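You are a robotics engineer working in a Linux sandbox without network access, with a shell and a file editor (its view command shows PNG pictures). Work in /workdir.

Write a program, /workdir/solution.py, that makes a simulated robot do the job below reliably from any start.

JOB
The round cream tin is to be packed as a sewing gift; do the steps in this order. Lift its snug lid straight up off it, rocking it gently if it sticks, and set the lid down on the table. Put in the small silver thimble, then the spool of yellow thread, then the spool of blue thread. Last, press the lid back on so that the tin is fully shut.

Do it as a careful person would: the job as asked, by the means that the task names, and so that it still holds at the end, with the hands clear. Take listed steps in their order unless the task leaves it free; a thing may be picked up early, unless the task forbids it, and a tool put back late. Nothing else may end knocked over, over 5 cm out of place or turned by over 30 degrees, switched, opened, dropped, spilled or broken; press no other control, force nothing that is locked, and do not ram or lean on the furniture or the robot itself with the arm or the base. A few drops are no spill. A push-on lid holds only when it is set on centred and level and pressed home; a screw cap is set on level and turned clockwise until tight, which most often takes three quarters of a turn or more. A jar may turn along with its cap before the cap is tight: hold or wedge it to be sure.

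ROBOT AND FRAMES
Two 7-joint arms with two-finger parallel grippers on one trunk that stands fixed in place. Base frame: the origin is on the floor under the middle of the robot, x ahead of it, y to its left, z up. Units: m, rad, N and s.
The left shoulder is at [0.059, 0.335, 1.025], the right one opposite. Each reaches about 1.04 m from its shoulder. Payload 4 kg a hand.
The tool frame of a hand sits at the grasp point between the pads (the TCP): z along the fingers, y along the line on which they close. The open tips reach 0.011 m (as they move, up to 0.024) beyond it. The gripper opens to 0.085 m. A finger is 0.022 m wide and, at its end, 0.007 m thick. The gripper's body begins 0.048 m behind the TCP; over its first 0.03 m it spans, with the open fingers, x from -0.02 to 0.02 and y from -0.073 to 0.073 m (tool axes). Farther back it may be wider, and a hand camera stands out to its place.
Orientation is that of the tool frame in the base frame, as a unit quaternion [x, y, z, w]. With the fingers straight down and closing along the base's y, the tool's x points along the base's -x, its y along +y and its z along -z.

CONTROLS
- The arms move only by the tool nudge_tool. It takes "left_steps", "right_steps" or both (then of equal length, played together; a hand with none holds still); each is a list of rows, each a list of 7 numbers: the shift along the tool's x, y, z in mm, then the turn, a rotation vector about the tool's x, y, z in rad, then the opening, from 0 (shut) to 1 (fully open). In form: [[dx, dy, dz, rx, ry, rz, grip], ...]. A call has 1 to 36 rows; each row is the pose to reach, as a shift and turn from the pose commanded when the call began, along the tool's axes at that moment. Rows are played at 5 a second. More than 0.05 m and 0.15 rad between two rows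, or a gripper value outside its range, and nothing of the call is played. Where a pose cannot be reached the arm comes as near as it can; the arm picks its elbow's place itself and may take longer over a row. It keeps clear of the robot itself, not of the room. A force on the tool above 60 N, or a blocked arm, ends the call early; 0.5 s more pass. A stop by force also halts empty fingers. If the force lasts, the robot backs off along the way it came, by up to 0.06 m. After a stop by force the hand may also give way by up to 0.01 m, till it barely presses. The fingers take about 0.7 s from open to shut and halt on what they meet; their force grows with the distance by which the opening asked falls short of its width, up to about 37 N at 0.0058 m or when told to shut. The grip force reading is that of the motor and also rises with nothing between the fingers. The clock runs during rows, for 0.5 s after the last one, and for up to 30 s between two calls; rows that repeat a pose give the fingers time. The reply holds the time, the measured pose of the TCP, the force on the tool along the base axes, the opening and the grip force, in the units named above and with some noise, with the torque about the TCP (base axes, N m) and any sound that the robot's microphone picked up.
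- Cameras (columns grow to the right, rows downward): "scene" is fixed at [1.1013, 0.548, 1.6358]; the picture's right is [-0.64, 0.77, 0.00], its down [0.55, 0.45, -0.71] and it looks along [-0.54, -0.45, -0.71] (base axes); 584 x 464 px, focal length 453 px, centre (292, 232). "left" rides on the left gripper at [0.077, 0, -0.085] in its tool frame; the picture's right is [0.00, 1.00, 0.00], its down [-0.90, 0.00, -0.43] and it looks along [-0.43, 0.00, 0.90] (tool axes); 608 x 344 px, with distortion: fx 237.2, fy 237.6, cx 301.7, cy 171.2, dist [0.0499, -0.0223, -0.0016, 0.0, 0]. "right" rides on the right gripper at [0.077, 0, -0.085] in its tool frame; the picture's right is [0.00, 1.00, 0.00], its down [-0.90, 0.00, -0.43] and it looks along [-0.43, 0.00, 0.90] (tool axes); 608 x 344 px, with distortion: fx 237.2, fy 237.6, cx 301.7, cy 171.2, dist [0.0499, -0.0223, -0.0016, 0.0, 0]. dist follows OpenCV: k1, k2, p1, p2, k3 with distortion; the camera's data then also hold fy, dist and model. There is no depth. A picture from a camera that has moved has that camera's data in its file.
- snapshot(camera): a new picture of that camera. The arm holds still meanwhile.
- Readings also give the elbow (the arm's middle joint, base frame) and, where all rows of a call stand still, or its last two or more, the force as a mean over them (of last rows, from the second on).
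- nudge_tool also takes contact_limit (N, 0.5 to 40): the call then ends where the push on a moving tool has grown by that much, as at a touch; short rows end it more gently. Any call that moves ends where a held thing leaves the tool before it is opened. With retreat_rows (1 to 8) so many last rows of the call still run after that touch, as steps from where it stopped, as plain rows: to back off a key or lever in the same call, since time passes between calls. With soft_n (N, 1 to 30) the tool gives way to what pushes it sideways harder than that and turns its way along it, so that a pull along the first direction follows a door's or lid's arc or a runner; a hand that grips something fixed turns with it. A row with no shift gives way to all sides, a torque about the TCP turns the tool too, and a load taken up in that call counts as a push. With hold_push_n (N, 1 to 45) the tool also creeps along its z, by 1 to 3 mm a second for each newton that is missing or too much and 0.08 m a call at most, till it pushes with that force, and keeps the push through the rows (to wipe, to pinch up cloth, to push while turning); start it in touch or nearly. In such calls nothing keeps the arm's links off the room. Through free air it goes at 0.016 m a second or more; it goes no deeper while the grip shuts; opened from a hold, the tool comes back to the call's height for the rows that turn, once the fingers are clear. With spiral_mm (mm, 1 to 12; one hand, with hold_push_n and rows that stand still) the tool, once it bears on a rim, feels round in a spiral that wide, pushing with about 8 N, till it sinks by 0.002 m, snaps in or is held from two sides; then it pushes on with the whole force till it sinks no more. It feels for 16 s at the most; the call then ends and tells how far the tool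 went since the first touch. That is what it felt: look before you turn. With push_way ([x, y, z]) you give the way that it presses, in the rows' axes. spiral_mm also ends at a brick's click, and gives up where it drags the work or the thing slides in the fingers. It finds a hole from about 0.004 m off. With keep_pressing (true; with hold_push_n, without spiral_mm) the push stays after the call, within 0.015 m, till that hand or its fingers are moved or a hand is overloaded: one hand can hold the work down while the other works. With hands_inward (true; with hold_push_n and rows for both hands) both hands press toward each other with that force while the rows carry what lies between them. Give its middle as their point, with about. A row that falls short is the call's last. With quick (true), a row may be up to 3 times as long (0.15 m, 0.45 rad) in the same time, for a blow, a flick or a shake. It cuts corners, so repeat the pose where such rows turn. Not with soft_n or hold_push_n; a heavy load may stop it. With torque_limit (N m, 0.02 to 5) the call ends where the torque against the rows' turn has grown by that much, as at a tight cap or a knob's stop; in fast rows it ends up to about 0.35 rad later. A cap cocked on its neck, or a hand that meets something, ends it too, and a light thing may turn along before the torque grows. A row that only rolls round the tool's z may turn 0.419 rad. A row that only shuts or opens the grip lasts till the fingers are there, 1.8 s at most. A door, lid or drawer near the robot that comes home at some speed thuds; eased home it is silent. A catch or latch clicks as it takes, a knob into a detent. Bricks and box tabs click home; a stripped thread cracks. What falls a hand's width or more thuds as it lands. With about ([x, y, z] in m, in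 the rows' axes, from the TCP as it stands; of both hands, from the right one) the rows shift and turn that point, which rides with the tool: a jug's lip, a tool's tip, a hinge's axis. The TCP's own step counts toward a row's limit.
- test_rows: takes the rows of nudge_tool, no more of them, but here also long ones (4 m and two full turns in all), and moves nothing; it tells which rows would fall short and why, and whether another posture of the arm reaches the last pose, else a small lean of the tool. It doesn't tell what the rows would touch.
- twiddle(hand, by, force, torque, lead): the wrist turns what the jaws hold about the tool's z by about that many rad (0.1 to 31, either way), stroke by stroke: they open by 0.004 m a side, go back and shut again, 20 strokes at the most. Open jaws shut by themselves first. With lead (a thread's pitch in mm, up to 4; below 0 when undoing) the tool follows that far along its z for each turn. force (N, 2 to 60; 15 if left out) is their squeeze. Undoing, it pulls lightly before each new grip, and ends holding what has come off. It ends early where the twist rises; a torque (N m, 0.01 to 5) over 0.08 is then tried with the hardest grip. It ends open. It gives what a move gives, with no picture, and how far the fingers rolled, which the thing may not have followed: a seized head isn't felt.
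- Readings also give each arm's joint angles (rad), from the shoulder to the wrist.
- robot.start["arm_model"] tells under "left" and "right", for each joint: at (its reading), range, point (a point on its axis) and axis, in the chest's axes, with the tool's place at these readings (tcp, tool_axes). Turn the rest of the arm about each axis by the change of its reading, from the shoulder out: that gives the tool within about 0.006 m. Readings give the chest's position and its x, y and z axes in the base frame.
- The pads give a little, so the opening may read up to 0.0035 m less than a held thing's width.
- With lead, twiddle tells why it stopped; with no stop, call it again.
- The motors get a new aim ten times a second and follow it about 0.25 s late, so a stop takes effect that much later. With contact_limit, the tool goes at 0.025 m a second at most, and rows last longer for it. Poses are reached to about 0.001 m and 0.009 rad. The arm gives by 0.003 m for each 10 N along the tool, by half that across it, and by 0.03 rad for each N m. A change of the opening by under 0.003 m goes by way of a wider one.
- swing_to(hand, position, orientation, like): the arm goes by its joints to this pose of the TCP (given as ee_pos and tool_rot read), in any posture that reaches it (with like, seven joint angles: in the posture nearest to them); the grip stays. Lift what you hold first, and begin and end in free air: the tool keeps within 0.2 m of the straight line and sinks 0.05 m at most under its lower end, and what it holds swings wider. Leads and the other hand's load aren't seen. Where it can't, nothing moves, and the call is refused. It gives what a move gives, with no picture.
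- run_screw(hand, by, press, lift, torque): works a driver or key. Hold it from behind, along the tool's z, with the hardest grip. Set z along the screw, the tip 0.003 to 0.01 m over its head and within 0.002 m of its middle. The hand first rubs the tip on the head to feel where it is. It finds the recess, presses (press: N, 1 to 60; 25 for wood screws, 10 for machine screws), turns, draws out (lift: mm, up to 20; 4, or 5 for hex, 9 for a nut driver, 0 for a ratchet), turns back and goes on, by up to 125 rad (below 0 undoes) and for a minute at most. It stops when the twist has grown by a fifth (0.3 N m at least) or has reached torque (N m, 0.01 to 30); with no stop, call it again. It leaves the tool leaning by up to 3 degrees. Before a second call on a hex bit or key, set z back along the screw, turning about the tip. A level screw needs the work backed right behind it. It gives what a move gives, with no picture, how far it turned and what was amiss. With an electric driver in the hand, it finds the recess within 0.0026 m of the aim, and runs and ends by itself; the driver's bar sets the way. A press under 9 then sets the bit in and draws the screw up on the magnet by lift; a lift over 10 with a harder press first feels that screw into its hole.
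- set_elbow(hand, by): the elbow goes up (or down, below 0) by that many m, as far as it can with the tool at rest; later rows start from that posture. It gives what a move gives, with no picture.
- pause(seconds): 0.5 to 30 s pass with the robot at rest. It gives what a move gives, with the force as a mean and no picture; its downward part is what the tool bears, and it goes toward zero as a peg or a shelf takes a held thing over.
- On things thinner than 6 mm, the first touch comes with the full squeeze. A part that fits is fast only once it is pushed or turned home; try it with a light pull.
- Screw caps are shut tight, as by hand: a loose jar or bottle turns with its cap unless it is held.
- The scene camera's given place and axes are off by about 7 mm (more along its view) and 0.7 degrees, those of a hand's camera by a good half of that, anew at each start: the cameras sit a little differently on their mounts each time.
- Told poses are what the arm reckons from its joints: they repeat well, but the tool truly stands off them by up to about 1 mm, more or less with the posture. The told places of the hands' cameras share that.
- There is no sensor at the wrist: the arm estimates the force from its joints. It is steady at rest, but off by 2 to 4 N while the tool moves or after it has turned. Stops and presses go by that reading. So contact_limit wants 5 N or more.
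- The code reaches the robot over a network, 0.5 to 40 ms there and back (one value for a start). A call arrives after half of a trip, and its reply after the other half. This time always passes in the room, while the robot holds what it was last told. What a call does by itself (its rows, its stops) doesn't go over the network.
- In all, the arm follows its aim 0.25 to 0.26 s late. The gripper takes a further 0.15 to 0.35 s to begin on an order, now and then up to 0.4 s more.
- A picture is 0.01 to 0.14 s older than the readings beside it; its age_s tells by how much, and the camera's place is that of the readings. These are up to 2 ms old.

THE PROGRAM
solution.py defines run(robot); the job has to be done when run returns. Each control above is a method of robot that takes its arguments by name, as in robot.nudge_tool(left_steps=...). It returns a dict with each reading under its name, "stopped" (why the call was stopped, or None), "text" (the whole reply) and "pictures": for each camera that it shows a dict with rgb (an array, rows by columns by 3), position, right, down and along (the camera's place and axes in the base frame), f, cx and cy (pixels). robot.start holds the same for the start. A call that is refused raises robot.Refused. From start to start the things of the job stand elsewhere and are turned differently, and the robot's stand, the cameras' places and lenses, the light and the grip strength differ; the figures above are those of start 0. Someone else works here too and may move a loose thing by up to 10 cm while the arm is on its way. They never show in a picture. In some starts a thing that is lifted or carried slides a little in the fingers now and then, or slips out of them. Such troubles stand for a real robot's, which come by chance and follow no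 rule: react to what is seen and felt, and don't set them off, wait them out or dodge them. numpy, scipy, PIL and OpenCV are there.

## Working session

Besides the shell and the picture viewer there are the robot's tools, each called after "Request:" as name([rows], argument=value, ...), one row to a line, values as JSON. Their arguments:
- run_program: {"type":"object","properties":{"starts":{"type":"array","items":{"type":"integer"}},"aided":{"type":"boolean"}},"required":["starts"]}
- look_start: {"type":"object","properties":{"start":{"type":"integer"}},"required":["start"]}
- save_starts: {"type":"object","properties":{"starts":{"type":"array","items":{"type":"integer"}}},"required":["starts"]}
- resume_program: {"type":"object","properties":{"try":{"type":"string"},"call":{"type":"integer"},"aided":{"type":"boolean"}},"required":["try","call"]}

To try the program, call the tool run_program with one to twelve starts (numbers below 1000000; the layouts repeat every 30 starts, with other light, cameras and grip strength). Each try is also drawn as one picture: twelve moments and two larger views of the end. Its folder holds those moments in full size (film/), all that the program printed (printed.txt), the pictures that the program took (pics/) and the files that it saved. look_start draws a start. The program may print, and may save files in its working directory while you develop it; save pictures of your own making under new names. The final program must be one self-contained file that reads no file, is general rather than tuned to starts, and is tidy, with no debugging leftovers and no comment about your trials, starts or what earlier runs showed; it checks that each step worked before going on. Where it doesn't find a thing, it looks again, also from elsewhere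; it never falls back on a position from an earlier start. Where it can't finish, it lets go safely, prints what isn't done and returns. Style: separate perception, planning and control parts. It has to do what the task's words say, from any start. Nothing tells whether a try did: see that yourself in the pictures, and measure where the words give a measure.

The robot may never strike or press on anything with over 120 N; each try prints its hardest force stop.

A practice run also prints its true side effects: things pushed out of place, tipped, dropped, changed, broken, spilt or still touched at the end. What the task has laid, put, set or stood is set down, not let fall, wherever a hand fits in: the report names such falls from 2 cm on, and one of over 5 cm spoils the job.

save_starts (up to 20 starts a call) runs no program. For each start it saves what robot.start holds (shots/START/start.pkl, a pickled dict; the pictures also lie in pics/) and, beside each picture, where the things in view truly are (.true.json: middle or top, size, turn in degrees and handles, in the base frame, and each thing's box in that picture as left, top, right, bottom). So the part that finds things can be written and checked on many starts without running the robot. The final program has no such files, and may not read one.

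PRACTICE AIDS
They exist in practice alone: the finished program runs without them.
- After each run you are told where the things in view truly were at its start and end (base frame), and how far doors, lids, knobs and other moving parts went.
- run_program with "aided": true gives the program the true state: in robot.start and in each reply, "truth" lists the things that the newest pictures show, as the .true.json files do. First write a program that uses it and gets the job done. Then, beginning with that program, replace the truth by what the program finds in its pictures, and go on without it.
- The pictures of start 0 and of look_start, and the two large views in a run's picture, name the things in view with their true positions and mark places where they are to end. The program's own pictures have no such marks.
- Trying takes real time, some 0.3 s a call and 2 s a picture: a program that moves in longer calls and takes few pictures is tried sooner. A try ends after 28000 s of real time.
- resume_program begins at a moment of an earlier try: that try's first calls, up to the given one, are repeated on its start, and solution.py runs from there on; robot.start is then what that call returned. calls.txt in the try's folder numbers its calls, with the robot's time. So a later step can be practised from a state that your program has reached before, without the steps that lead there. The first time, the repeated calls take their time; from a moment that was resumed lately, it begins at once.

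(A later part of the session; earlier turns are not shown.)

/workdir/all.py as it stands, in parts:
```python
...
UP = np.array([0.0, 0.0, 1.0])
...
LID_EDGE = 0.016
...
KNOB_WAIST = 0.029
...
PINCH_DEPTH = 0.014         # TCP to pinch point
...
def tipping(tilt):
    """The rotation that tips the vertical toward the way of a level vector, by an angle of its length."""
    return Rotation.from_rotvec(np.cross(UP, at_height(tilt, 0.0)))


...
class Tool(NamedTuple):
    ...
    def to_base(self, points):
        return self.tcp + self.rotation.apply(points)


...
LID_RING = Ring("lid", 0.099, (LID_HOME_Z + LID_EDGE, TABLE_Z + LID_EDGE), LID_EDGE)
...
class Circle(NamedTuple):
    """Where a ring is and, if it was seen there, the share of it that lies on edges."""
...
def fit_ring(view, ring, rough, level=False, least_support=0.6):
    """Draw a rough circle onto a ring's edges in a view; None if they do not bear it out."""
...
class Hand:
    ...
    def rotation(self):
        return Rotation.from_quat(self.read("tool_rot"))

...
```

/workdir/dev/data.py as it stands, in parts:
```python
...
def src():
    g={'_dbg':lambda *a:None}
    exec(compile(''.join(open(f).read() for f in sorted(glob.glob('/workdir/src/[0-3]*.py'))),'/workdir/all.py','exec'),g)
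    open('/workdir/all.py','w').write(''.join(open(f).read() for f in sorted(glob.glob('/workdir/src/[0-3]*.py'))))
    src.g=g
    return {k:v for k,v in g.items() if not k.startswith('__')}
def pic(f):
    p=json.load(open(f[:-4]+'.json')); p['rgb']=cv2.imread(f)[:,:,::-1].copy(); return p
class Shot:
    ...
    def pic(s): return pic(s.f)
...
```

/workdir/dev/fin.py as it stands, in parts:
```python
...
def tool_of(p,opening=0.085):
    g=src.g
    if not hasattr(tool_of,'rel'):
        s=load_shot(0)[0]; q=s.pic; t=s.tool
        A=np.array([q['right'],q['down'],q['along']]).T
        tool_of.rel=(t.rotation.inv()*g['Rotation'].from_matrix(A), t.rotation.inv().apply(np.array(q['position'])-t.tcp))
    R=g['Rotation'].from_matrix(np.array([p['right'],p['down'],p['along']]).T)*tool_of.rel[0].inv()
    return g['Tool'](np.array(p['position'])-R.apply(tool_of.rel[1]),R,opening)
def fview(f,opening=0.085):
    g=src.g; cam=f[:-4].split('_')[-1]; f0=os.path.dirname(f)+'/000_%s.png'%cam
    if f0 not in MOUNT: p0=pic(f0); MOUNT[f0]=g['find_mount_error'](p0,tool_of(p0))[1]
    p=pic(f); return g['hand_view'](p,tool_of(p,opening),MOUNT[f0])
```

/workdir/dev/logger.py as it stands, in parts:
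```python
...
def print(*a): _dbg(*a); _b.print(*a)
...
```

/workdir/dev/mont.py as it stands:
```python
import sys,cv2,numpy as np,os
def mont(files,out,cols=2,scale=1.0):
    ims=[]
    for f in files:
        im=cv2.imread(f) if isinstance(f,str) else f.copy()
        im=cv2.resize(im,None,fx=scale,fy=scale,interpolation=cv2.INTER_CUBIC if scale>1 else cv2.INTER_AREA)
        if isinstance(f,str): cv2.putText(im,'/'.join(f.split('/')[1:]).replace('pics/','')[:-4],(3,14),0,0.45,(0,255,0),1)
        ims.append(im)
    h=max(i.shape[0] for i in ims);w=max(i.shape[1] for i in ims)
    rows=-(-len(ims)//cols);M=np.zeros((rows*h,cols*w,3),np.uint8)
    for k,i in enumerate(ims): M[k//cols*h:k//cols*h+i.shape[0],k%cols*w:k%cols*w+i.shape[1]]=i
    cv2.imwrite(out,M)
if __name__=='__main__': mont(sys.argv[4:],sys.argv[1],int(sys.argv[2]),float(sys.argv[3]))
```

```bash
cd /workdir && cat src/40_job.py
```

```text
# =============================================================================
# Control: the job
# =============================================================================

TRIES = 7
PRESS_FORCES = (22.0, 35.0)


class Job:
    """What is known of the things, and the steps. Each step looks afresh, so it can be tried again after a setback."""

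    def __init__(self, robot):
        self.rig = Rig(robot)
        self.hands = {side: Hand(self.rig, side) for side in SIDES}
        self.tin = at_height(WORK_AREA.mean(axis=(0, 1)), TABLE_Z)
        self.lid = None
        self.lid_tilt = LEVEL
        self.bare_spots = None
        self.loose = {}
        self.taken_from = {}
        self.vain_places = []
        self.missed = set()         # what a search of the whole table has not shown
        self.packed = {}            # with places counted from the tin's middle
        self.tin_look = None
        self.look_before = None     # the tin as it was before the item in hand was taken

    # ---- Looking -------------------------------------------------------------

    def stand_by(self, side, aside=HAND_GAP):
        hand, pose = self.hands[side], lookout_pose(side, self.tin, aside=aside)
        if np.linalg.norm(hand.pose.point - pose.point) > 0.03 or hand.pose.pitch != pose.pitch:
            try:
                hand.move(pose, opening=FULL_OPENING)
            finally:
                hand.untangle()
        return hand

    def use(self, side, *places):
        """One hand, after the other has made way for it at the tin and at these places."""
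        other = OTHER_SIDE[side]
        self.stand_by(other, HAND_GAP + max(OUTWARD[other] * (place[1] - self.tin[1]) for place in (self.tin, *places)))
        return self.hands[side]

    def withdraw(self):
        """Both hands stand by, the one nearer to the tin first."""
        for side in sorted(SIDES, key=lambda side: OUTWARD[side] * (self.hands[side].point[1] - self.tin[1])):
            self.stand_by(side)

    def overviews(self):
        """Views of the table: first from where the hands stand by, then from one other place after another."""
        self.withdraw()
        yield [hand.view() for hand in self.hands.values()]
        for side, pose in further_lookouts(self.tin):
            hand = self.use(side, pose.point)
            hand.move(pose, opening=FULL_OPENING)
            yield [hand.view()]

    def ring_guesses(self, ring, overviews):
        for views in overviews:
            yield from filter(reachable, spot_rings(views + [View(self.rig.picture("scene"))], ring))

    def look_down_on(self, ring, expected, side=None, pitch=0.0):
        """View a ring from right above: where it was last, else wherever one shows."""
        tried = []
        for guess in chain([expected], map(Circle, self.ring_guesses(ring, self.overviews()))):
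            while len(tried) < 8 and all(flat_distance(guess.centre, other) > 0.005 for other in tried):
                tried.append(guess.centre)
                hand = self.use(side or nearest_side(guess.centre, self.tin), guess.centre)
                hand.move(peering_pose(hand.side, guess.centre, pitch), opening=FULL_OPENING)
                view = hand.view()
                circle = sight_ring(view, ring, guess)
                _dbg("ring", ring.name, circle)
                if circle and flat_distance(circle.centre, guess.centre) < 0.012:
                    return view, circle
                guess = circle or guess
        raise Setback(f"the {ring.name} is not in sight")

    def lid_outline(self):
        return Circle(self.lid + tipping(self.lid_tilt).apply(LID_EDGE * UP), self.lid_tilt)

    def look_at_lid(self, side=None):
        _, circle = self.look_down_on(LID_RING, self.lid_outline(), side)
        self.lid, self.lid_tilt = lid_place(circle)
        if self.lid[2] == LID_HOME_Z:
            self.tin = at_height(self.lid, TABLE_Z)

    def look_into_tin(self, side, over, pitch=0.0):
        view, rim = self.look_down_on(TIN_RING, Circle(at_height(over, TIN_RIM_Z)), side, pitch)
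        self.tin, self.tin_look = at_height(rim.centre, TABLE_Z), TinLook(side, view, rim, self.hands[side].pose.point)

    def least_score(self, kind, in_tin=False):
        """What a sighting needs to count. A spool shows better on the table than among the tin's shifting shadows."""
        if kind != THIMBLE and not in_tin:
            return CLEAR
        if kind in self.missed:
            return FAINT
        return LIKELY if kind == THIMBLE else SURE

    def note_items(self, views, area, wanted):
        """Update where the unpacked items are; gives the kinds that were seen."""
        seen = set()
        for kind in PACKING_ORDER[len(self.packed):]:
            sightings = [self.weighed(sighting) for view in views
                         for sighting in sight_items(view, kind, area, self.tin, self.lid)
                         if reachable(sighting.item.foot)]
            item = likeliest(sightings, self.least_score(kind) if kind in wanted else SURE)
            if item:
                self.loose[kind] = item
                seen.add(kind)
        return seen

    def weighed(self, sighting):
        """An item is likelier where it was seen last, less so where it was sought in vain; it may lie where it fell."""
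        item = sighting.item

        def count(others):
            return sum(other.kind == item.kind and flat_distance(other.foot, item.foot) < 0.012 for other in others)

        source = self.taken_from.get(item.kind)
        fallen = source is not None and item.heading is not None and detour(source, item.foot, self.tin) < 0.35
        return Sighting(item, sighting.score + 0.1 * (count(self.loose.values()) - count(self.vain_places) + fallen))

    def scan_table(self, wanted):
        """Look over the table until all wanted items have been seen."""
        missing = set(wanted)
        for views in self.overviews():
            missing -= self.note_items(views, WORK_AREA, missing)
            self.bare_spots = self.bare_spots or bare_table(views, self.tin)
            if not missing:
                return
        self.missed |= missing
        raise Setback("not in sight: " + ", ".join(kind.name for kind in missing))

    def survey(self):
        first_views = [hand.view() for hand in self.hands.values()]
        shut_lid = LID_RING._replace(heights=LID_RING.heights[:1])
        centre = next(self.ring_guesses(shut_lid, chain([first_views], self.overviews())), None)
        if centre is None:
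            raise Setback("the tin is not in sight")
        self.tin, self.lid = at_height(centre, TABLE_Z), at_height(centre, LID_HOME_Z)
        self.scan_table(PACKING_ORDER)

    # ---- The lid -------------------------------------------------------------

    def lid_crowds(self, item):
        return item.foot[2] == TABLE_Z and flat_distance(self.lid, item.foot) < LID_RADIUS + 0.025

    def lid_is_aside(self):
        return (self.lid[2] == TABLE_Z and flat_distance(self.lid, self.tin) > 2 * LID_RADIUS
                and not any(map(self.lid_crowds, self.loose.values())))

    def lid_is_seated(self):
        return (abs(self.lid[2] - LID_HOME_Z) < 0.007 and np.linalg.norm(self.lid_tilt) < 0.04
                and flat_distance(self.lid, self.tin) < 0.01)

    def lid_wrist(self):
        """About where the wrist is when a hand grips the knob."""
        return self.lid + tipping(self.lid_tilt).apply(HAND_LENGTH * UP)

    def parking_spot(self):
        spot = plan_parking(*self.bare_spots, self.tin, self.lid_wrist(), self.loose.values())
        if spot is None:
            self.bare_spots = None
            self.scan_table(())
            raise Setback("there is no free spot for the lid")
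        return spot

    def take_lid(self, hand, pitch):
        """Grip the knob, after a last look from just above it."""
        hand.move(knob_grasp(hand.side, self.lid, pitch, self.lid_tilt).raised(0.02), STEADY, opening=0.04)
        circle = fit_ring(hand.view(), LID_RING, self.lid_outline())
        _dbg("lid close", circle)
        if circle is None or flat_distance(circle.centre, self.lid_outline().centre) > 0.006:
            raise Setback("the lid is no longer where it was seen")
        self.lid, self.lid_tilt = lid_place(circle)
        if not hand.pick(knob_grasp(hand.side, self.lid, pitch, self.lid_tilt), 1.4 * KNOB_RADIUS, 2 * KNOB_RADIUS):
            raise Setback("the fingers did not close on the knob")

    def work_lid_loose(self, hand, watcher, before):
        """Draw the lid straight up; if the tin comes along, set it back and rock the lid."""
        for _ in range(4):
            hand.move(hand.taken_at.raised(0.008), CREEP)
            if tin_stayed(before, watcher.view(), self.tin) and not self.rig.lid_fast:
                break
            hand.move(hand.taken_at.raised(0.002), CREEP)
            hand.rock()
        hand.move(hand.taken_at.raised(0.02), CREEP)
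        if self.rig.lid_fast and not tin_stayed(before, watcher.view(), self.tin):
            raise Setback("the lid sticks")

    def carry_lid(self, hand, place):
        """Carry the gripped lid level to above a place; gives the pose in which it rests there."""
        rest = knob_grasp(hand.side, place, hand.pose.pitch)
        try:
            hand.rise()
            if hand.pose.tilt.any():
                hand.move(hand.pose._replace(tilt=LEVEL))
            hand.move(rest.at_z(CARRY_Z), STEADY)
        finally:
            self.lid, self.lid_tilt = hand.point - KNOB_WAIST * UP, LEVEL
        return rest

    def set_lid_aside(self):
        side = None
        for _ in range(2):
            if side != nearest_side(self.lid_wrist(), self.parking_spot()):
                side = nearest_side(self.lid_wrist(), self.parking_spot())
                self.look_at_lid(side)
        spot, seated = self.parking_spot(), self.lid_is_seated()
        hand, watcher = self.use(side, self.lid_wrist(), spot), self.hands[OTHER_SIDE[side]]
        before = watcher.view()
        self.take_lid(hand, knob_pitch(side, [self.lid, self.lid_wrist(), spot]))
        if seated:
            self.work_lid_loose(hand, watcher, before)
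        hand.put_down(self.carry_lid(hand, spot), 0.045)
        self.lid = spot
        hand.rise(STEADY)
        self.look_at_lid(side)
        if not self.lid_is_aside():
            raise Setback("the lid does not lie free on the table")

    def centre_lid(self, hand, rim):
        """Bring the held lid to just above the rim, level and centred; gives the pose in which it would be home."""
        home = rim.centre + (LID_HOME_Z + LID_EDGE - TIN_RIM_Z) * UP
        for _ in range(6):
            lid = sight_ring(hand.view(), LID_RING, Circle(hand.point - (KNOB_WAIST - LID_EDGE) * UP))
            _dbg("held lid", lid, lid and np.degrees(lid.tilt - rim.tilt), lid and 1000 * (home - lid.centre))
            if lid is None or np.linalg.norm(lid.tilt - hand.pose.tilt) > 0.2:
                raise Setback("the lid hangs askew")
            way, askew = home - lid.centre, lid.tilt - rim.tilt
            seat = hand.pose.at(hand.pose.point + way)
            if np.linalg.norm(askew) > 0.04:
                hand.move(hand.pose._replace(tilt=hand.pose.tilt - askew), SLOW)
            elif np.hypot(way[0], way[1]) > 0.0008 or way[2] < -0.025:
                hand.move(seat.at(seat.point + 0.022 * UP), SLOW)
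            else:
                return seat
        raise Setback("the lid does not settle over the tin")

    def seat_lid(self, side):
        pitch = knob_pitch(side, [self.lid, self.tin])
        self.look_into_tin(side, self.tin, pitch)
        hand, watcher = self.use(side, self.lid), self.hands[OTHER_SIDE[side]]
        before = watcher.view()
        self.look_at_lid(side)
        self.take_lid(hand, pitch)
        self.carry_lid(hand, self.tin)
        if not tin_stayed(before, watcher.view(), self.tin):
            raise Setback("the tin is no longer where it was seen")
        seat = self.centre_lid(hand, self.tin_look.rim)
        if hand.feel(seat.at(seat.point + 0.004 * UP)) and hand.point[2] > seat.point[2] + 0.007:
            raise Setback("the lid caught on the rim")
        hand.set_fingers(0.036)
        self.lid = at_height(self.tin, LID_HOME_Z)

    def press_lid(self, side):
        """Press with the finger tips on both sides of the knob."""
        hand = self.use(side)
        home = knob_grasp(side, at_height(self.lid, LID_HOME_Z), hand.pose.pitch)
        if hand.point[2] > home.point[2] + 0.012:
            hand.move(home.raised(0.012), SLOW, opening=0.036)
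        for force in PRESS_FORCES:
            hand.feel(home.raised(-0.025), force=force)
            hand.move(home.raised(0.008), SLOW)
            if self.rig.lid_fast:
                break
        hand.rise(STEADY)

    def close_tin(self):
        if not self.lid_is_aside():
            self.look_at_lid()
        if not self.lid_is_aside() and not self.lid_is_seated():
            self.set_lid_aside()
        side = nearest_side(self.lid, self.tin)
        if self.lid_is_aside():
            self.seat_lid(side)
        self.press_lid(side)
        self.look_at_lid(side)
        if not (self.lid_is_seated() and self.lid[2] == LID_HOME_Z and self.rig.lid_fast):
            raise Setback("the lid has not snapped home")

    # ---- Thimble and spools --------------------------------------------------

    def obstacles_for(self, item):
        obstacles = tin_obstacles(self.tin) + lid_obstacles(self.lid)
        for other in self.loose.values():
            if other.kind != item.kind:
                obstacles += item_obstacles(other)
        return obstacles

    def grasp_for(self, item, sides=SIDES, clutter=()):
        return plan_grasp(item, self.tin, self.obstacles_for(item), sides, clutter_obstacles(clutter))

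    def slot_for(self, grasp):
        obstacles = tin_obstacles(self.tin) + button_obstacles(find_buttons(self.tin_look.view, self.tin))
        for packed in self.packed.values():
            obstacles += item_obstacles(packed._replace(foot=packed.foot + self.tin))
        later = [self.loose[kind] for kind in PACKING_ORDER[len(self.packed) + 1:] if kind in self.loose]
        return plan_slot([grasp, *filter(None, map(self.grasp_for, later))], self.tin, obstacles)

    def lose_sight_of(self, kind, why):
        self.vain_places.append(self.loose.pop(kind))
        return Setback(why)

    def home_in(self, grasp):
        """Follow an item with the hand's camera until the fingers stand right over it; gives the final grasp."""
        hand, kind = self.hands[grasp.side], grasp.item.kind
        for _ in range(4):
            expected = self.loose[kind]
            self.use(hand.side, expected.foot).rise(STEADY)
            hand.move(hover_pose(grasp, self.tin), opening=FULL_OPENING)
            view = hand.view()
            if kind not in self.note_items([view], area_around(expected.foot, 0.16), [kind]):
                break
            item = self.loose[kind]
            grasp = self.grasp_for(item, [hand.side], clutter_around(view, item, self.loose.values()))
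            if grasp is None:
                raise Setback(f"the {hand.side} hand has no room to take it")
            if flat_distance(item.foot, expected.foot) > 0.02:
                continue
            hand.move(grasp.pose.at_z(CARRY_Z), opening=grasp.width + APPROACH_PLAY)
            if hand.feel(grasp.pose.at_z(last_look_z(item)), PROBE, 2 * TOUCH_FORCE):
                raise Setback("the hand met something on its way down")
            if hidden_by_tin(item, self.tin, hand.point, hand.rotation):
                return grasp
            close = finder_for(hand.view(), kind).recheck(item)
            _dbg("close", kind, [close], np.degrees(grasp.pose[1:3]), grasp.width)
            if close.score > (TRACE if kind == THIMBLE else FAINT):
                return grasp._replace(pose=grasp.pose.at(grasp.pose.point + close.item.foot - item.foot))
        raise self.lose_sight_of(kind, "it is not where it was seen")

    def has_arrived(self, kind, least_score):
        """Look into the tin for the item that has left the hand, from the same spot as before."""
        self.look_into_tin(self.look_before.side, self.look_before.standpoint)
        item = likeliest(sight_newcomer(kind, self.look_before, self.tin_look), least_score)
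        if item:
            self.packed[kind], self.look_before = item._replace(foot=item.foot - self.tin), None
            self.loose.pop(kind, None)
        return item is not None

    def pack(self, kind):
        if self.look_before and self.has_arrived(kind, self.least_score(kind, in_tin=True)):
            return
        if kind not in self.loose:
            self.scan_table([kind])
        grasp = self.grasp_for(self.loose[kind])
        if grasp is None and self.lid_crowds(self.loose[kind]):
            self.set_lid_aside()
            grasp = self.grasp_for(self.loose[kind])
        if grasp is None:
            raise self.lose_sight_of(kind, "neither hand has room to take it")
        hand = self.hands[grasp.side]
        if self.tin_look is None or self.tin_look.side != hand.side:
            self.look_into_tin(hand.side, self.tin)
        grasp = self.home_in(grasp)
        lift, slot = plan_lift(grasp, self.tin, self.obstacles_for(grasp.item)), self.slot_for(grasp)
        _dbg("slot", slot.point - self.tin, np.degrees(slot[1:3]), "lift", lift.point - grasp.pose.point)
        self.taken_from[kind] = grasp.item.foot
        if not hand.pick(grasp.pose, 0.45 * grasp.width, grasp.width):
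            raise self.lose_sight_of(kind, "the fingers did not close on it")
        del self.loose[kind]
        self.missed.discard(kind)
        self.look_before = self.look_before or self.tin_look
        hand.move(lift, STEADY)
        hand.move(slot.at_z(CARRY_Z), STEADY)
        rim = fit_ring(hand.view(), TIN_RING, self.tin_look.rim, level=True, least_support=0.5)
        _dbg("rim with item", rim)
        if rim is None or flat_distance(rim.centre, self.tin) > 0.006:
            raise Setback("the tin is no longer where it was seen")
        hand.put_down(slot, grasp.width + RELEASE_PLAY)
        hand.rise()
        if not self.has_arrived(kind, FAINT):
            raise Setback("it does not show in the tin")

    # ---- Running the steps ---------------------------------------------------

    def recover(self):
        """After a setback: both hands empty and clear of the things, as far as that can be done."""
        self.tin_look = None
        for hand in self.hands.values():
            for _ in range(3):
                try:
                    hand.back_off()
                    break
                except Setback as setback:
                    print(f"Backing off: {setback}.")

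    def persist(self, task, step):
        for _ in range(TRIES):
            try:
                step()
                return True
            except Setback as setback:
                print(f"Setback in '{task}': {setback}.")
                self.recover()
        return False


def run(robot):
    job = Job(robot)
    steps = {"find the things": job.survey, "set the lid aside": job.set_lid_aside}
    steps.update({f"put in the {kind.name}": partial(job.pack, kind) for kind in PACKING_ORDER})
    steps["press the lid on"] = job.close_tin
    undone = list(steps)
    while undone and job.persist(undone[0], steps[undone[0]]):
        undone.pop(0)
    job.persist("take the hands away", job.withdraw)
    print("Not done: " + ", ".join(undone) + "." if undone else "The tin is packed and shut.")
```

```bash
cd /workdir && cat src/11_round.py && cat dev/fin.py && cat dev/logger.py && cat dev/build.sh
```

```text
# =============================================================================
# Perception: tin and lid
# =============================================================================

class Ring(NamedTuple):
    """A large round outline: the heights at which it lies level, and how far its skirt hangs below it."""
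    name: str
    radius: float
    heights: tuple
    skirt: float


LID_RING = Ring("lid", 0.099, (LID_HOME_Z + LID_EDGE, TABLE_Z + LID_EDGE), LID_EDGE)
TIN_RING = Ring("open tin", 0.0967, (TIN_RIM_Z,), 0.0)


class Circle(NamedTuple):
    """Where a ring is and, if it was seen there, the share of it that lies on edges."""
    centre: np.ndarray
    tilt: np.ndarray = LEVEL
    support: float = 0.0


def circle_votes(view, area, radius, z):
    """For each cell of an area: the share of a level circle around it that runs along edges."""
    cell = area[1, 0, 0] - area[0, 0, 0]
    image, seen = from_above(view, np.log(view.rgb + 25), area, z)
    gx, gy = np.gradient(cv2.GaussianBlur(image, (0, 0), 0.8), axis=(0, 1))
    weight = cv2.erode(seen, np.ones((3, 3), np.uint8)) / ((gx * gx + gy * gy).sum(axis=2) + 0.003)
    reach = int(radius / cell) + 3
    x, y = np.mgrid[-reach:reach + 1, -reach:reach + 1]
    ring = np.exp(-(np.hypot(x, y) - radius / cell) ** 2) * np.exp(2j * np.arctan2(y, x))
    ring /= np.abs(ring).sum()
    return (cv2.filter2D(weight * (gx * gx - gy * gy).sum(axis=2), -1, ring.real, borderType=cv2.BORDER_CONSTANT)
            + cv2.filter2D(weight * (2 * gx * gy).sum(axis=2), -1, ring.imag, borderType=cv2.BORDER_CONSTANT))


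def spot_rings(views, ring):
    """Rough centres at which the views agree on such a ring, the likeliest at each height first."""
    for z in ring.heights:
        agreed = 0.0
        for view in views:
            votes = np.maximum(circle_votes(view, WORK_AREA, ring.radius, z) - 0.1, 0)
            nearness = 0.8 / np.linalg.norm(at_height(WORK_AREA, z) - view.position, axis=2)
            agreed = agreed + cv2.dilate(votes, np.ones((17, 17), np.uint8)) + np.minimum(nearness, 2) * votes
        yield from (at_height(centre, z) for centre in peaks(agreed, WORK_AREA, 0.5, ring.radius, 2))


def nearest_edges(view, points, reach):
    """The sharpest colour step within reach (pixels) across a closed outline.

    Gives the steps' pixels, the ways across, how much lighter it is inside (0 without a step), and which are in view.
    """
    pixels = view.project(points)
    across = unit(np.roll(pixels, -1, axis=0) - np.roll(pixels, 1, axis=0))[:, ::-1] * [1, -1]
    steps = np.arange(-reach - 4, reach + 4.01, 0.5)
    lines = pixels[:, None] + steps[:, None] * across[:, None]
    colours = sample(view.rgb, lines)
    sharpness = np.linalg.norm(ndimage.gaussian_filter1d(colours, 1.6, axis=1, order=1), axis=2)
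    rows, peak = np.arange(len(points)), 8 + np.argmax(sharpness[:, 8:-8], axis=1)
    before, top, after = (sharpness[rows, peak + step] for step in (-1, 0, 1))
    offset = steps[peak] + 0.25 * (after - before) / np.maximum(2 * top - before - after, 1e-6)
    seen = sample(view.clear, lines).min(axis=1) > 0.99
    sound = seen & (top > 1.5) & (top >= np.maximum(before, after))
    lighter = (colours[rows, peak + 8] - colours[rows, peak - 8]).mean(axis=1)
    return (pixels + offset[:, None] * across)[sound], across[sound], lighter[sound], sound, seen


def shows_knob(view, lid):
    """Whether there is a dark spot where this lid's knob would be, as far as the fingers let that be seen."""
    knob, plate = (lid.centre + tipping(lid.tilt).apply(drum(np.zeros(2), radius, [height - LID_EDGE]))
                   for radius, height in ((0.6 * KNOB_RADIUS, KNOB_TOP), (0.5 * LID_RADIUS, LID_HEIGHT)))
    dark, light = (np.median(sample(view.rgb, view.project(points))) for points in (knob, plate))
    return dark < 0.85 * light or view.sees(np.r_[knob, plate]).mean() < 0.9


def fit_ring(view, ring, rough, level=False, least_support=0.6):
    """Draw a rough circle onto a ring's edges in a view; None if they do not bear it out."""
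    spokes = drum(np.zeros(2), ring.radius, [0.0])

    def outline(values):
        turn = tipping(rough.tilt if level else values[3:]).as_matrix()
        eye = (view.position - values[:3]) @ turn
        return values[:3] + (spokes - np.outer(spokes @ eye > ring.radius ** 2, ring.skirt * UP)) @ turn.T

    def misses(values):
        return ((view.project(outline(values)[sound]) - edges) * across).sum(axis=1)

    fit = np.r_[rough.centre, rough.tilt]
    for reach in (12, 8, 5, 3, 2):
        edges, across, lighter, sound, seen = nearest_edges(view, outline(fit), reach)
        if sound.sum() < 24:
            return None
        fit = least_squares(misses, fit, loss="cauchy", f_scale=reach / 5, x_scale=[1, 1, 1, 10, 10], max_nfev=30).x
    circle = Circle(fit[:3], fit[3:], (np.abs(misses(fit)) < 1.0).sum() / max(seen.sum(), 48))
    if ring == LID_RING:
        genuine = np.median(lighter) > 0 and shows_knob(view, circle)
    else:
        genuine = abs(circle.centre[2] - TIN_RIM_Z) < 0.012 and np.linalg.norm(circle.tilt) < 0.06
    return circle if genuine and circle.support > least_support else None


def leaning_lids(view, around):
    """Rough circles of a lid that leans on something or hangs on the rim: plain inside, and unlike that outside."""
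    places = area_around(around, 0.16, 0.012).reshape(-1, 2)
    ways = drum(np.zeros(2), 1.0, [0.0])[::6]
    stances = [(angle, TABLE_Z + LID_RADIUS * np.sin(angle) + LID_EDGE * np.cos(angle))
               for angle in (0.2, 0.38, 0.55, 0.72)]
    tone = np.dstack([tones(view.rgb, 2.0) * np.float32([1, 1, 0.3]), view.clear])
    rated = []
    for angle, z in stances + [(0.14, TIN_RIM_Z + 0.7 * LID_EDGE)]:
        for tilt in angle * ways[:, :2]:
            spokes = tipping(tilt).apply(ways)
            inside, outside = (sample(tone, view.project(at_height(places, z)[:, None] + radius * spokes))
                               for radius in (LID_RADIUS - 0.012, LID_RADIUS + 0.012))
            own = np.median(inside, axis=1, keepdims=True)
            off_inside, off_outside = (ramp(np.linalg.norm((part - own)[..., :3], axis=2), 0.05, 0.25)
                                       for part in (inside, outside))
            merit = ((off_outside - 1.5 * off_inside) * inside[..., 3] * outside[..., 3]).sum(axis=1)
            rated.append(Circle(at_height(places[np.argmax(merit)], z), tilt, merit.max()))
    return sorted(rated, key=lambda circle: -circle.support)[:16]


def sight_ring(view, ring, expected):
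    """The ring in a view from above, where it is expected or else near there; or None."""
    def level_ones():
        area = area_around(expected.centre, 0.3)
        return [Circle(at_height(centre, z)) for z in ring.heights
                for centre in peaks(circle_votes(view, area, ring.radius, z), area, 0.1, 0.03, 2)]

    def leaning_ones():
        return leaning_lids(view, expected.centre) if ring == LID_RING else []

    best = None
    for guesses in (lambda: [expected], level_ones, leaning_ones):
        fits = [best] + [fit_ring(view, ring, guess) for guess in guesses()]
        best = max(filter(None, fits), key=lambda circle: circle.support, default=None)
        if best and best.support > 0.85:
            break
    return best


def lid_place(circle):
    """The lid's place and tilt from its outline; if it nearly lies flat on the table or shut, it is taken to do so."""
    place = circle.centre - tipping(circle.tilt).apply(LID_EDGE * UP)
    for z in (TABLE_Z, LID_HOME_Z):
        if abs(place[2] - z) < 0.0035 and np.linalg.norm(circle.tilt) < 0.04:
            return at_height(circle.centre, z), LEVEL
    return place, circle.tilt


def tin_stayed(before, after, tin):
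    """Whether the tin's foot shows at the same place in two views from one spot."""
    band = np.concatenate([drum(tin, TIN_RADIUS + out, [TABLE_Z]) for out in np.arange(-0.008, 0.008, 0.001)])
    band = band[unit(band - tin) @ unit(at_height(before.position - tin, 0)) > 0.4]
    first, second = (sample(edge_field(view), view.project(band)).ravel() for view in (before, after))
    _dbg("stayed", unit(first) @ unit(second), before.sees(band).mean())
    return before.sees(band).mean() < 0.3 or unit(first) @ unit(second) > 0.5
# views from final-build runs (no log): the tool's pose follows from the camera's told place
import sys; sys.path.insert(0,'/workdir/dev')
from data import *
def tool_of(p,opening=0.085):
    g=src.g
    if not hasattr(tool_of,'rel'):
        s=load_shot(0)[0]; q=s.pic; t=s.tool
        A=np.array([q['right'],q['down'],q['along']]).T
        tool_of.rel=(t.rotation.inv()*g['Rotation'].from_matrix(A), t.rotation.inv().apply(np.array(q['position'])-t.tcp))
    R=g['Rotation'].from_matrix(np.array([p['right'],p['down'],p['along']]).T)*tool_of.rel[0].inv()
    return g['Tool'](np.array(p['position'])-R.apply(tool_of.rel[1]),R,opening)
def fview(f,opening=0.085):
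    g=src.g; cam=f[:-4].split('_')[-1]; f0=os.path.dirname(f)+'/000_%s.png'%cam
    if f0 not in MOUNT: p0=pic(f0); MOUNT[f0]=g['find_mount_error'](p0,tool_of(p0))[1]
    p=pic(f); return g['hand_view'](p,tool_of(p,opening),MOUNT[f0])

import json as _json, sys as _sys, time as _time
import builtins as _b
_lines=[]; np.set_printoptions(precision=4,suppress=True,linewidth=200,legacy='1.25')
def _fmt(x):
    if isinstance(x,Kind): return x.name
    if isinstance(x,Circle): return 'c%s s%s sup%.2f'%(np.round(x.centre,4).tolist(),np.round(x.tilt,3).tolist(),x.support)
    if isinstance(x,list) and x and isinstance(x[0],Sighting):
        out=[]
        for s in sorted(x,key=lambda s:-s.score):
            if all(flat_distance(s.item.foot,o.item.foot)>0.02 for o in out): out.append(s)
        return ' '.join('%s%s=%.2f'%(np.round(s.item.foot[:2],3).tolist(),'' if s.item.heading is None else 'L%.1f'%s.item.heading,s.score) for s in out[:2])
    return str(x)
def _dbg(*a): _lines.append(' '.join(_fmt(x) for x in a))
_INJECT={}

def print(*a): _dbg(*a); _b.print(*a)
class _Logged:
    def __init__(s,robot):
        s._r=robot; s.start=robot.start; s.Refused=robot.Refused; s.log=[]; s.last=robot.start; s.truth=robot.start.get('truth',[]); s.n=0; s.known={}; s.cpu=_time.process_time()
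        s.note(robot.start,'start',None)
    def where(s):
        f=_sys._getframe(2); names=[]
        while f and f.f_code.co_name not in('run','_run'):
            if f.f_code.co_name not in ('act','nudge','play','<genexpr>','picture','call','<listcomp>','<dictcomp>','follow','look','note','view','persist','check'): names.append(f.f_code.co_name)
            f=f.f_back
        return '<'.join(names[:3])
    def note(s,r,name,cam):
        s.log.append(dict(n=s.n,call=name,cam=cam,tag=s.where(),truth=r.get('truth'),reading={k:v for k,v in s.last.items() if k.startswith(('left_','right_','time'))}))
    def inject(s,name,kw):
        w=s.where()
        if name!='nudge_tool' or w not in _INJECT: return None
        if 'rng' not in s.__dict__: s.rng=np.random.default_rng(int(abs(sum(s.start['pictures']['scene']['position']))*1e4)+_INJECT.get('seed',0)); s.count={}
        s.count[w]=s.count.get(w,0)+1
        if s.count[w] not in _INJECT[w]: return None
        key=[k for k in kw if k.endswith('_steps')][0]; rows=[list(r) for r in kw[key]]
        far=np.array([np.linalg.norm(r[:3]) for r in rows]); d=s.rng.uniform(*_INJECT.get('lid' if 'lid' in w else 'item',(0,200)))
        goal=d if 'set_lid_aside' in w else far[-1]-d
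        k=int(np.argmin(np.abs(far-goal)))
        rows=rows[:k+1]+[list(rows[k])]*3
        for r in rows[max(k-int(s.rng.integers(0,3)),0):]: r[6]=0.7
        _dbg('INJECT drop at',round(d))
        s._r.nudge_tool(**{key:rows[:36]}); s.n+=1
        r=dict(s._r.nudge_tool(**{key:[[0,0,0,0,0,0,0.0]]})); r['stopped']='the held thing left the tool'
        return r
    def __getattr__(s,name):
        def call(**kw):
            cpu=_time.process_time()-s.cpu
            r=s.inject(name,kw) or getattr(s._r,name)(**kw); s.n+=1
            s.truth=r.get('truth',s.truth)
            if 'time' in r:
                s.last=r
                ch=''
                for t in r.get('truth',[]):
                    if t['name'] in('lid','button tin','thimble','thread spool','button'):
                        key=(t['name'],tuple(t['centre']),t.get('tilt'))
                        if key not in s.known: s.known[key]=1; ch+=' %s%s/%s'%(t['name'].split()[-1],t['centre'],t.get('tilt'))
                for k in ('left','right'):
                    if k+'_steps' in kw:
                        extra=[x for x in r['text'].split('\n') if not x.startswith(('left_','right_','left joints','right joints','chest','time','stopped'))]
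                        _dbg('  #%d'%s.n,r['time'],('cpu%.1f'%cpu if cpu>0.5 else ''),s.where(),k[0].upper(),r[k+'_ee_pos'],'F',r[k+'_force'],'o',r[k+'_opening'],'q7',r[k+'_joint angles'][6],(r['stopped'] or '').replace('the force on the tool changed by as much as was asked','TOUCH').split(';')[0],extra or '',ch)
            elif name=='snapshot':
                s.note(r,name,kw['camera']); _dbg('  #%d'%s.n,('cpu%.1f'%cpu if cpu>0.5 else ''),'snap',len(s.log)-1,kw['camera'],s.log[-1]['tag'])
            s.cpu=_time.process_time()
            return r
        return call
_run=run
def run(robot):
    r=_Logged(robot)
    try: _run(r)
    finally: _json.dump(r.log,open('log.json','w')); open('trace.txt','w').write('\n'.join(_lines)+'\n')
cd /workdir
if [ "$1" = final ]; then cat src/*.py | grep -v '^ *_dbg(' > solution.py; else cat src/*.py dev/logger.py > solution.py; [ -n "$1" ] && echo "_INJECT=$1" >> solution.py; fi
python -m py_compile solution.py && wc -l solution.py
```

```bash
cd /workdir && cat src/10_view.py && ls -d */ && ls runs 2>/dev/null | tail -15
```

```text
# =============================================================================
# Perception: cameras
# =============================================================================

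class View:
    """A picture together with the geometry of its camera."""

    def __init__(self, picture, mount_error=(0.0, 0.0, 0.0, 0.0)):
        """mount_error: the camera's shift along its own axes, then its roll."""
        axes = np.array([picture["right"], picture["down"], picture["along"]], float)
        self.rgb = np.asarray(picture["rgb"], np.float32)
        self.position = picture["position"] + mount_error[:3] @ axes
        self.axes = Rotation.from_rotvec(mount_error[3] * axes[2]).apply(axes)
        self.focal = np.array([picture["f"], picture.get("fy", picture["f"])], float)
        self.centre = np.array([picture["cx"], picture["cy"]], float) - 0.5
        self.distortion = np.array(picture.get("dist", np.zeros(5)), float)
        self.clear = np.ones(self.rgb.shape[:2], np.float32)

    def distorted(self, flat):
        k1, k2, p1, p2, k3 = self.distortion
        x, y = flat[..., 0], flat[..., 1]
        square = np.minimum(x * x + y * y, 2.6)
        gain = 1 + square * (k1 + square * (k2 + square * k3))
        return np.stack([x * gain + 2 * p1 * x * y + p2 * (square + 2 * x * x),
                         y * gain + 2 * p2 * x * y + p1 * (square + 2 * y * y)], axis=-1)

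    def project(self, points):
        local = (points - self.position) @ self.axes.T
        flat = np.clip(local[..., :2] / np.maximum(local[..., 2:], 1e-4), -8, 8)
        return self.distorted(flat) * self.focal + self.centre

    def sees(self, points):
        return sample(self.clear, self.project(points)) > 0.99

    def blank(self, corners):
        """Ignore the part of the picture that a convex body covers."""
        outline = cv2.convexHull(self.project(corners).round().astype(np.int32))
        cv2.fillConvexPoly(self.clear, outline, 0)
        cv2.polylines(self.clear, [outline], True, 0, 4)


class Tool(NamedTuple):
    """A hand as its readings give it."""
    tcp: np.ndarray
    rotation: Rotation
    opening: float

    def to_base(self, points):
        return self.tcp + self.rotation.apply(points)


def hand_view(picture, tool, mount_error):
    """The view of a hand's camera, corrected by its mount's error, with the fingers blanked out."""
    view = View(picture, mount_error)
    for block in finger_blocks(tool.opening):
        view.blank(tool.to_base(block))
    return view


def finger_blocks(opening):
    """Corners of convex blocks that cover the fingers and their links, in tool axes."""
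    gap, tip = opening / 2, tip_reach(opening)
    sections = [(0.011, [(gap, tip - 0.002), (gap + 0.007, tip - 0.002), (gap + 0.007, tip - 0.038),
                         (gap, tip - 0.038)]),
                (0.008, [(gap + 0.007, tip - 0.006), (gap + 0.013, tip - 0.008), (gap + 0.016, tip - 0.018),
                         (gap + 0.016, tip - 0.045), (gap + 0.002, tip - 0.045)]),
                (0.014, [(gap + 0.002, tip - 0.044), (gap + 0.006, tip - 0.037), (gap + 0.016, tip - 0.041),
                         (0.024, -0.09), (0.002, -0.09)]),
                (0.013, [(gap + 0.008, tip - 0.044), (gap + 0.028, tip - 0.046), (gap + 0.035, tip - 0.052),
                         (0.072, -0.09), (0.012, -0.09)]),
                (0.020, [(0.0, -0.073), (0.06, -0.073), (0.06, -0.09), (0.0, -0.09)])]
    return [np.array([(x, side * y, z) for x in (-half_width, half_width) for y, z in outline])
            for half_width, outline in sections for side in (-1, 1)]


def sample(image, pixels):
    """An image's values at pixels (..., 2) that need not be whole; zero outside it."""
    count = pixels.size // 2
    table = np.resize(np.asarray(pixels, np.float32), (count // 256 + 1, 256, 2))
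    values = cv2.remap(image, table, None, cv2.INTER_LINEAR)
    return values.reshape((-1,) + image.shape[2:])[:count].reshape(pixels.shape[:-1] + image.shape[2:])


def find_mount_error(picture, tool):
    """How clearly the light strips on the pads' sides show, and by them how the hand's camera sits off its place."""
    inner, outer = tool.opening / 2 + 0.0012, tool.opening / 2 + 0.0065
    rear = tip_reach(tool.opening) - 0.0375
    lengthwise = rear + np.linspace(0.002, 0.022, 8)
    edges = ([(inner, z, 1, 0) for z in lengthwise] + [(outer, z, -1, 0) for z in lengthwise]
             + [(y, rear, 0, 1) for y in np.linspace(inner + 0.001, outer - 0.001, 8)])
    points = tool.to_base([(FINGER_HALF_WIDTH, side * y, z) for y, z, _, _ in edges for side in (-1, 1)])
    inward = tool.rotation.apply([(0, side * y, z) for _, _, y, z in edges for side in (-1, 1)])
    view = View(picture)
    lightness = cv2.GaussianBlur(view.rgb.min(axis=2), (0, 0), 0.8)

    def contrast(shifts, roll, step):
        unroll = Rotation.from_rotvec(roll * view.axes[2]).as_matrix()
        offsets = points - view.position - (shifts @ view.axes)[..., None, :]
        light, dark = (sample(lightness, view.project(view.position + (offsets + way * inward) @ unroll))
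                       for way in (step, -step))
        return np.arcsinh((light - dark) / 8).mean(axis=-1)

    grid = 0.001 * np.mgrid[-14:15, -14:15, -22:23:2].reshape(3, -1).T
    start = np.r_[grid[np.argmax(contrast(grid, 0.0, 0.001))], 0.0]
    simplex = start + np.eye(5, 4) * [0.0005, 0.0005, 0.001, 0.01]
    best = minimize(lambda error: -contrast(error[:3], error[3], 0.0005), start, method="Nelder-Mead",
                    options={"initial_simplex": simplex, "xatol": 5e-5})
    return -best.fun, best.x


CELL = 0.0025
WORK_AREA = np.moveaxis(np.mgrid[0.15:1.05:CELL, -0.9:0.9:CELL], 0, -1)


def area_around(centre, reach, cell=CELL):
    return centre[:2] + np.moveaxis(np.mgrid[-reach:reach:cell, -reach:reach:cell], 0, -1)


def from_above(view, image, area, z):
    """An image as it would look from straight above if all of it lay at height z, and where it is known."""
    pixels = view.project(at_height(area, z)).astype(np.float32)
    seen = cv2.remap(view.clear, pixels, None, cv2.INTER_NEAREST)
    return cv2.remap(image, pixels, None, cv2.INTER_LINEAR, borderMode=cv2.BORDER_REPLICATE), seen


def peaks(values, area, least, apart, count):
    """The cells with the highest values, no two of them close together, the highest first."""
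    values, found = values.copy(), []
    while len(found) < count and values.max() > least:
        found.append(area[np.unravel_index(np.argmax(values), values.shape)])
        values[flat_distance(area, found[-1]) < apart] = -np.inf
    return found


def drum(centre, radius, heights):
    """Points around an upright cylinder at these heights."""
    angles = np.linspace(0, 2 * np.pi, 96, endpoint=False)
    ring = centre[:2] + radius * np.c_[np.cos(angles), np.sin(angles)]
    return np.concatenate([at_height(ring, z) for z in heights])


def tones(image, blur):
    """Per pixel, on a log scale: how blue rather than red, how green, and how light it is."""
    red, green, blue = cv2.split(np.log(cv2.GaussianBlur(image, (0, 0), blur) + 25))
    return np.dstack([blue - red, 2 * green - blue - red, green])


def edge_field(view):
    """Per pixel, an edge's strength (0 to 1) times the cosine and sine of twice its angle."""
    image = cv2.GaussianBlur(np.sqrt(view.rgb + 10), (0, 0), 0.6)
    gx, gy = (cv2.Scharr(image, -1, *order, scale=1 / 32) for order in ((1, 0), (0, 1)))
    square = (gx * gx + gy * gy).sum(axis=2)
    field = np.dstack([(gy * gy - gx * gx).sum(axis=2), -(2 * gx * gy).sum(axis=2)])
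    return field * (view.clear / (square + 0.35 * np.sqrt(square) + 0.02))[..., None]
__pycache__/
dev/
pics/
runs/
shots/
src/
start0/
v/
031_start235
031_start237
031_start238
032_start325
032_start326
032_start327
032_start328
032_start329
032_start330
032_start331
032_start332
032_start333
032_start334
032_start335
032_start336
```

```bash
cd /workdir && python dev/mont.py v/askew.png 2 1.3 runs/032_start328/pics/126_left.png runs/025_start213/pics/121_right.png; cat runs/032_start328/printed.txt; sed -n 85,125p runs/032_start328/calls.txt | cut -c1-220
```

```text
Setback in 'press the lid on': it slipped from the fingers.
Setback in 'press the lid on': the lid hangs askew.
Backing off: stopped in row 9 (left hand): the force on the tool passed its limit at 74 N (the readings are from after the stop); the commanded pose is now the measured one.
Backing off: stopped in row 9 (left hand): the force on the tool passed its limit at 68 N (the readings are from after the stop); the commanded pose is now the measured one.
Backing off: stopped in row 9 (left hand): the force on the tool passed its limit at 75 N (the readings are from after the stop); the commanded pose is now the measured one.
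Setback in 'press the lid on': it slipped from the fingers.
Setback in 'press the lid on': stopped in row 9 (left hand): the force on the tool passed its limit at 71 N (the readings are from after the stop); the commanded pose is now the measured one.
Setback in 'press the lid on': stopped in row 9 (left hand): the force on the tool passed its limit at 76 N (the readings are from after the stop); the commanded pose is now the measured one.
Setback in 'press the lid on': stopped in row 9 (left hand): the force on the tool passed its limit at 71 N (the readings are from after the stop); the commanded pose is now the measured one.
Setback in 'press the lid on': stopped in row 9 (left hand): the force on the tool passed its limit at 68 N (the readings are from after the stop); the commanded pose is now the measured one.
Not done: press the lid on.
85 155.4 s nudge_tool
86 158.2 s nudge_tool
87 159.5 s nudge_tool
88 161.0 s nudge_tool
89 161.0 s snapshot
90 163.6 s nudge_tool
91 163.7 s snapshot
92 163.7 s snapshot
93 166.0 s nudge_tool
94 166.1 s snapshot
95 168.0 s nudge_tool
96 168.1 s snapshot
97 169.6 s nudge_tool
98 170.9 s nudge_tool
99 173.9 s nudge_tool
100 176.8 s nudge_tool
101 176.8 s snapshot
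102 176.9 s snapshot
103 181.3 s nudge_tool
104 183.5 s nudge_tool
105 185.3 s nudge_tool
106 186.6 s nudge_tool
107 188.8 s nudge_tool
108 190.5 s nudge_tool
109 191.8 s nudge_tool
110 194.0 s nudge_tool
111 196.4 s nudge_tool
112 197.7 s nudge_tool
113 197.7 s snapshot
114 201.4 s nudge_tool
115 201.4 s snapshot
116 203.0 s nudge_tool
117 203.0 s snapshot
118 204.4 s nudge_tool
119 204.4 s snapshot
120 204.5 s snapshot
121 206.5 s nudge_tool
122 206.5 s snapshot
123 208.1 s nudge_tool
124 209.2 s nudge_tool
125 210.9 s nudge_tool
```

View /workdir/v/askew.png

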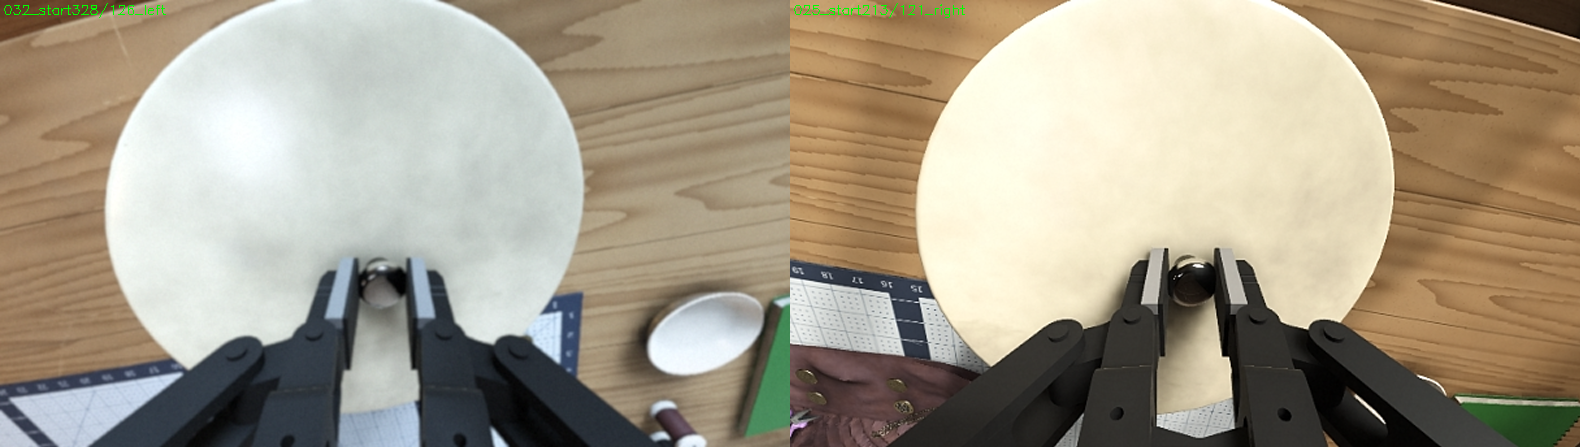

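```bash
cd /workdir && sed -n 125,150p runs/032_start328/calls.txt; cat dev/data.py | head -60; cat > /tmp/t1.py <<'E'
import sys; sys.path.insert(0,'/workdir/dev')
from fin import *
g=src.g; globals().update({k:v for k,v in g.items() if not k.startswith('__')})
np.set_printoptions(precision=4,suppress=True)
for f in ['runs/032_start328/pics/126_left.png','runs/025_start213/pics/121_right.png']:
    v=fview(f,0.021); t=tool_of(pic(f),0.021); point=t.to_base(PINCH_DEPTH*UP)
    print(f,point,t.rotation.apply(UP))
    for tilt in [(0,0),(0.2,0),(-0.2,0),(0,0.2),(0,-0.2)]:
        tilt=np.array(tilt,float)
        c=fit_ring(v,LID_RING,Circle(point-tipping(tilt).apply((KNOB_WAIST-LID_EDGE)*UP),tilt))
        print(tilt,c and (c.centre-point,c.tilt,c.support))
E
python /tmp/t1.py
```

```text
125 210.9 s nudge_tool
126 212.5 s nudge_tool
127 213.8 s nudge_tool
128 216.0 s nudge_tool
129 217.7 s nudge_tool
130 219.2 s nudge_tool
131 220.6 s nudge_tool
132 223.0 s nudge_tool
133 224.1 s nudge_tool
134 225.8 s nudge_tool
135 227.4 s nudge_tool
136 227.4 s snapshot
137 229.0 s nudge_tool
138 229.0 s snapshot
139 230.4 s nudge_tool
140 230.4 s snapshot
141 230.5 s snapshot
142 232.0 s nudge_tool
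143 232.0 s snapshot
144 233.6 s nudge_tool
145 234.9 s nudge_tool
146 236.6 s nudge_tool
147 238.2 s nudge_tool
148 239.5 s nudge_tool
149 241.7 s nudge_tool
150 243.4 s nudge_tool
import json,glob,os,pickle,sys,numpy as np,cv2
sys.path.insert(0,'/workdir/dev')
from mont import mont
def src():
    g={'_dbg':lambda *a:None}
    exec(compile(''.join(open(f).read() for f in sorted(glob.glob('/workdir/src/[0-3]*.py'))),'/workdir/all.py','exec'),g)
    open('/workdir/all.py','w').write(''.join(open(f).read() for f in sorted(glob.glob('/workdir/src/[0-3]*.py'))))
    src.g=g
    return {k:v for k,v in g.items() if not k.startswith('__')}
def pic(f):
    p=json.load(open(f[:-4]+'.json')); p['rgb']=cv2.imread(f)[:,:,::-1].copy(); return p
class Shot:
    def __init__(s,f,cam,truth,reading,tag='',k=0):
        s.f,s.cam,s.truth,s.reading,s.tag,s.k=f,cam,truth or [],reading,tag,k
        s.name=f.split('/')[-3].replace('start','')+'/'+f.split('/')[-1][:-4]
    @property
    def pic(s): return pic(s.f)
    @property
    def opening(s): return s.reading.get(s.cam+'_opening')
    @property
    def tool(s): g=src.g; return g['Tool'](np.array(s.reading[s.cam+'_ee_pos']),g['Rotation'].from_quat(s.reading[s.cam+'_tool_rot']),s.opening)
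    @property
    def view(s):
        g=src.g
        if s.cam=='scene': return g['View'](s.pic)
        if s.first.f not in MOUNT: MOUNT[s.first.f]=g['find_mount_error'](s.first.pic,s.first.tool)[1]
        return g['hand_view'](s.pic,s.tool,MOUNT[s.first.f])
    def T(s,n): return [t for t in s.truth if t['name']==n]
MOUNT={}
def link(out):
    for s in out: s.first=[u for u in out if u.cam==s.cam][0]
    return out
def load_run(d):
    log=json.load(open(d+'/log.json')); fs=sorted(glob.glob(d+'/pics/*.png'))
    out=[Shot(f,f[:-4].split('_')[-1],log[0]['truth'],log[0]['reading'],'start',0) for f in fs[:3]]
    out+=[Shot(f,e['cam'],e['truth'],e['reading'],e['tag'],k+1) for k,(f,e) in enumerate(zip(fs[3:],log[1:]))]
    return link(out)
def load_shot(n):
    d=f'/workdir/shots/{n}'; r=pickle.load(open(d+'/start.pkl','rb')); r.pop('pictures')
    tr=[]
    for c in('scene','left','right'):
        for t in json.load(open(f'{d}/pics/000_{c}.true.json'))['things']:
            if not any(u['centre']==t['centre'] for u in tr): tr.append(t)
    return link([Shot(f'{d}/pics/000_{c}.png',c,tr,r,'start') for c in('left','right','scene')])
RUNS=[d for d in sorted(glob.glob('/workdir/runs/00[789]*')) if os.path.exists(d+'/log.json') and len(glob.glob(d+'/pics/*.png'))>20]
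def bgr(v): return np.ascontiguousarray(np.clip(v.rgb,0,255).astype(np.uint8)[:,:,::-1])
def crop(im,c,half,scale,label=None):
    M=np.array([[scale,0,(half-c[0])*scale],[0,scale,(half-c[1])*scale]],float)
    o=cv2.warpAffine(im,M,(int(2*half*scale),)*2,flags=cv2.INTER_CUBIC)
    if label: cv2.putText(o,label,(2,11),0,0.38,(0,255,0),1)
    return o,(lambda p:(np.asarray(p)*scale+M[:,2]))
def dots(im,px,col=(0,0,255),r=1):
    for p in np.reshape(px,(-1,2)):
        if np.all(np.abs(p)<5000): cv2.circle(im,(int(round(p[0]*16)),int(round(p[1]*16))),r*16,col,-1,cv2.LINE_AA,4)Traceback (most recent call last):
  File "/tmp/t1.py", line 3, in <module>
    g=src.g; globals().update({k:v for k,v in g.items() if not k.startswith('__')})
      ^^^^^
AttributeError: 'function' object has no attribute 'g'
```

```bash
cd /workdir && sed -i 's/^g=src.g; globals.*/globals().update(src())/' /tmp/t1.py && python /tmp/t1.py
```

```text
runs/032_start328/pics/126_left.png [0.6392 0.0479 0.9164] [ 0.001   0.0028 -1.    ]
[0. 0.] None
[0.2 0. ] None
[-0.2  0. ] None
[0.  0.2] (array([ 0.0001, -0.003 , -0.0191]), array([0.035 , 0.1759]), np.float64(0.9830508474576272))
[ 0.  -0.2] None
runs/025_start213/pics/121_right.png [ 0.6399 -0.0489  0.9149] [-0.0012  0.0016 -1.    ]
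[0. 0.] None
[0.2 0. ] None
[-0.2  0. ] None
[0.  0.2] (array([ 0.0023, -0.0026, -0.0155]), array([-0.0447,  0.1671]), np.float64(0.9454545454545454))
[ 0.  -0.2] None
```

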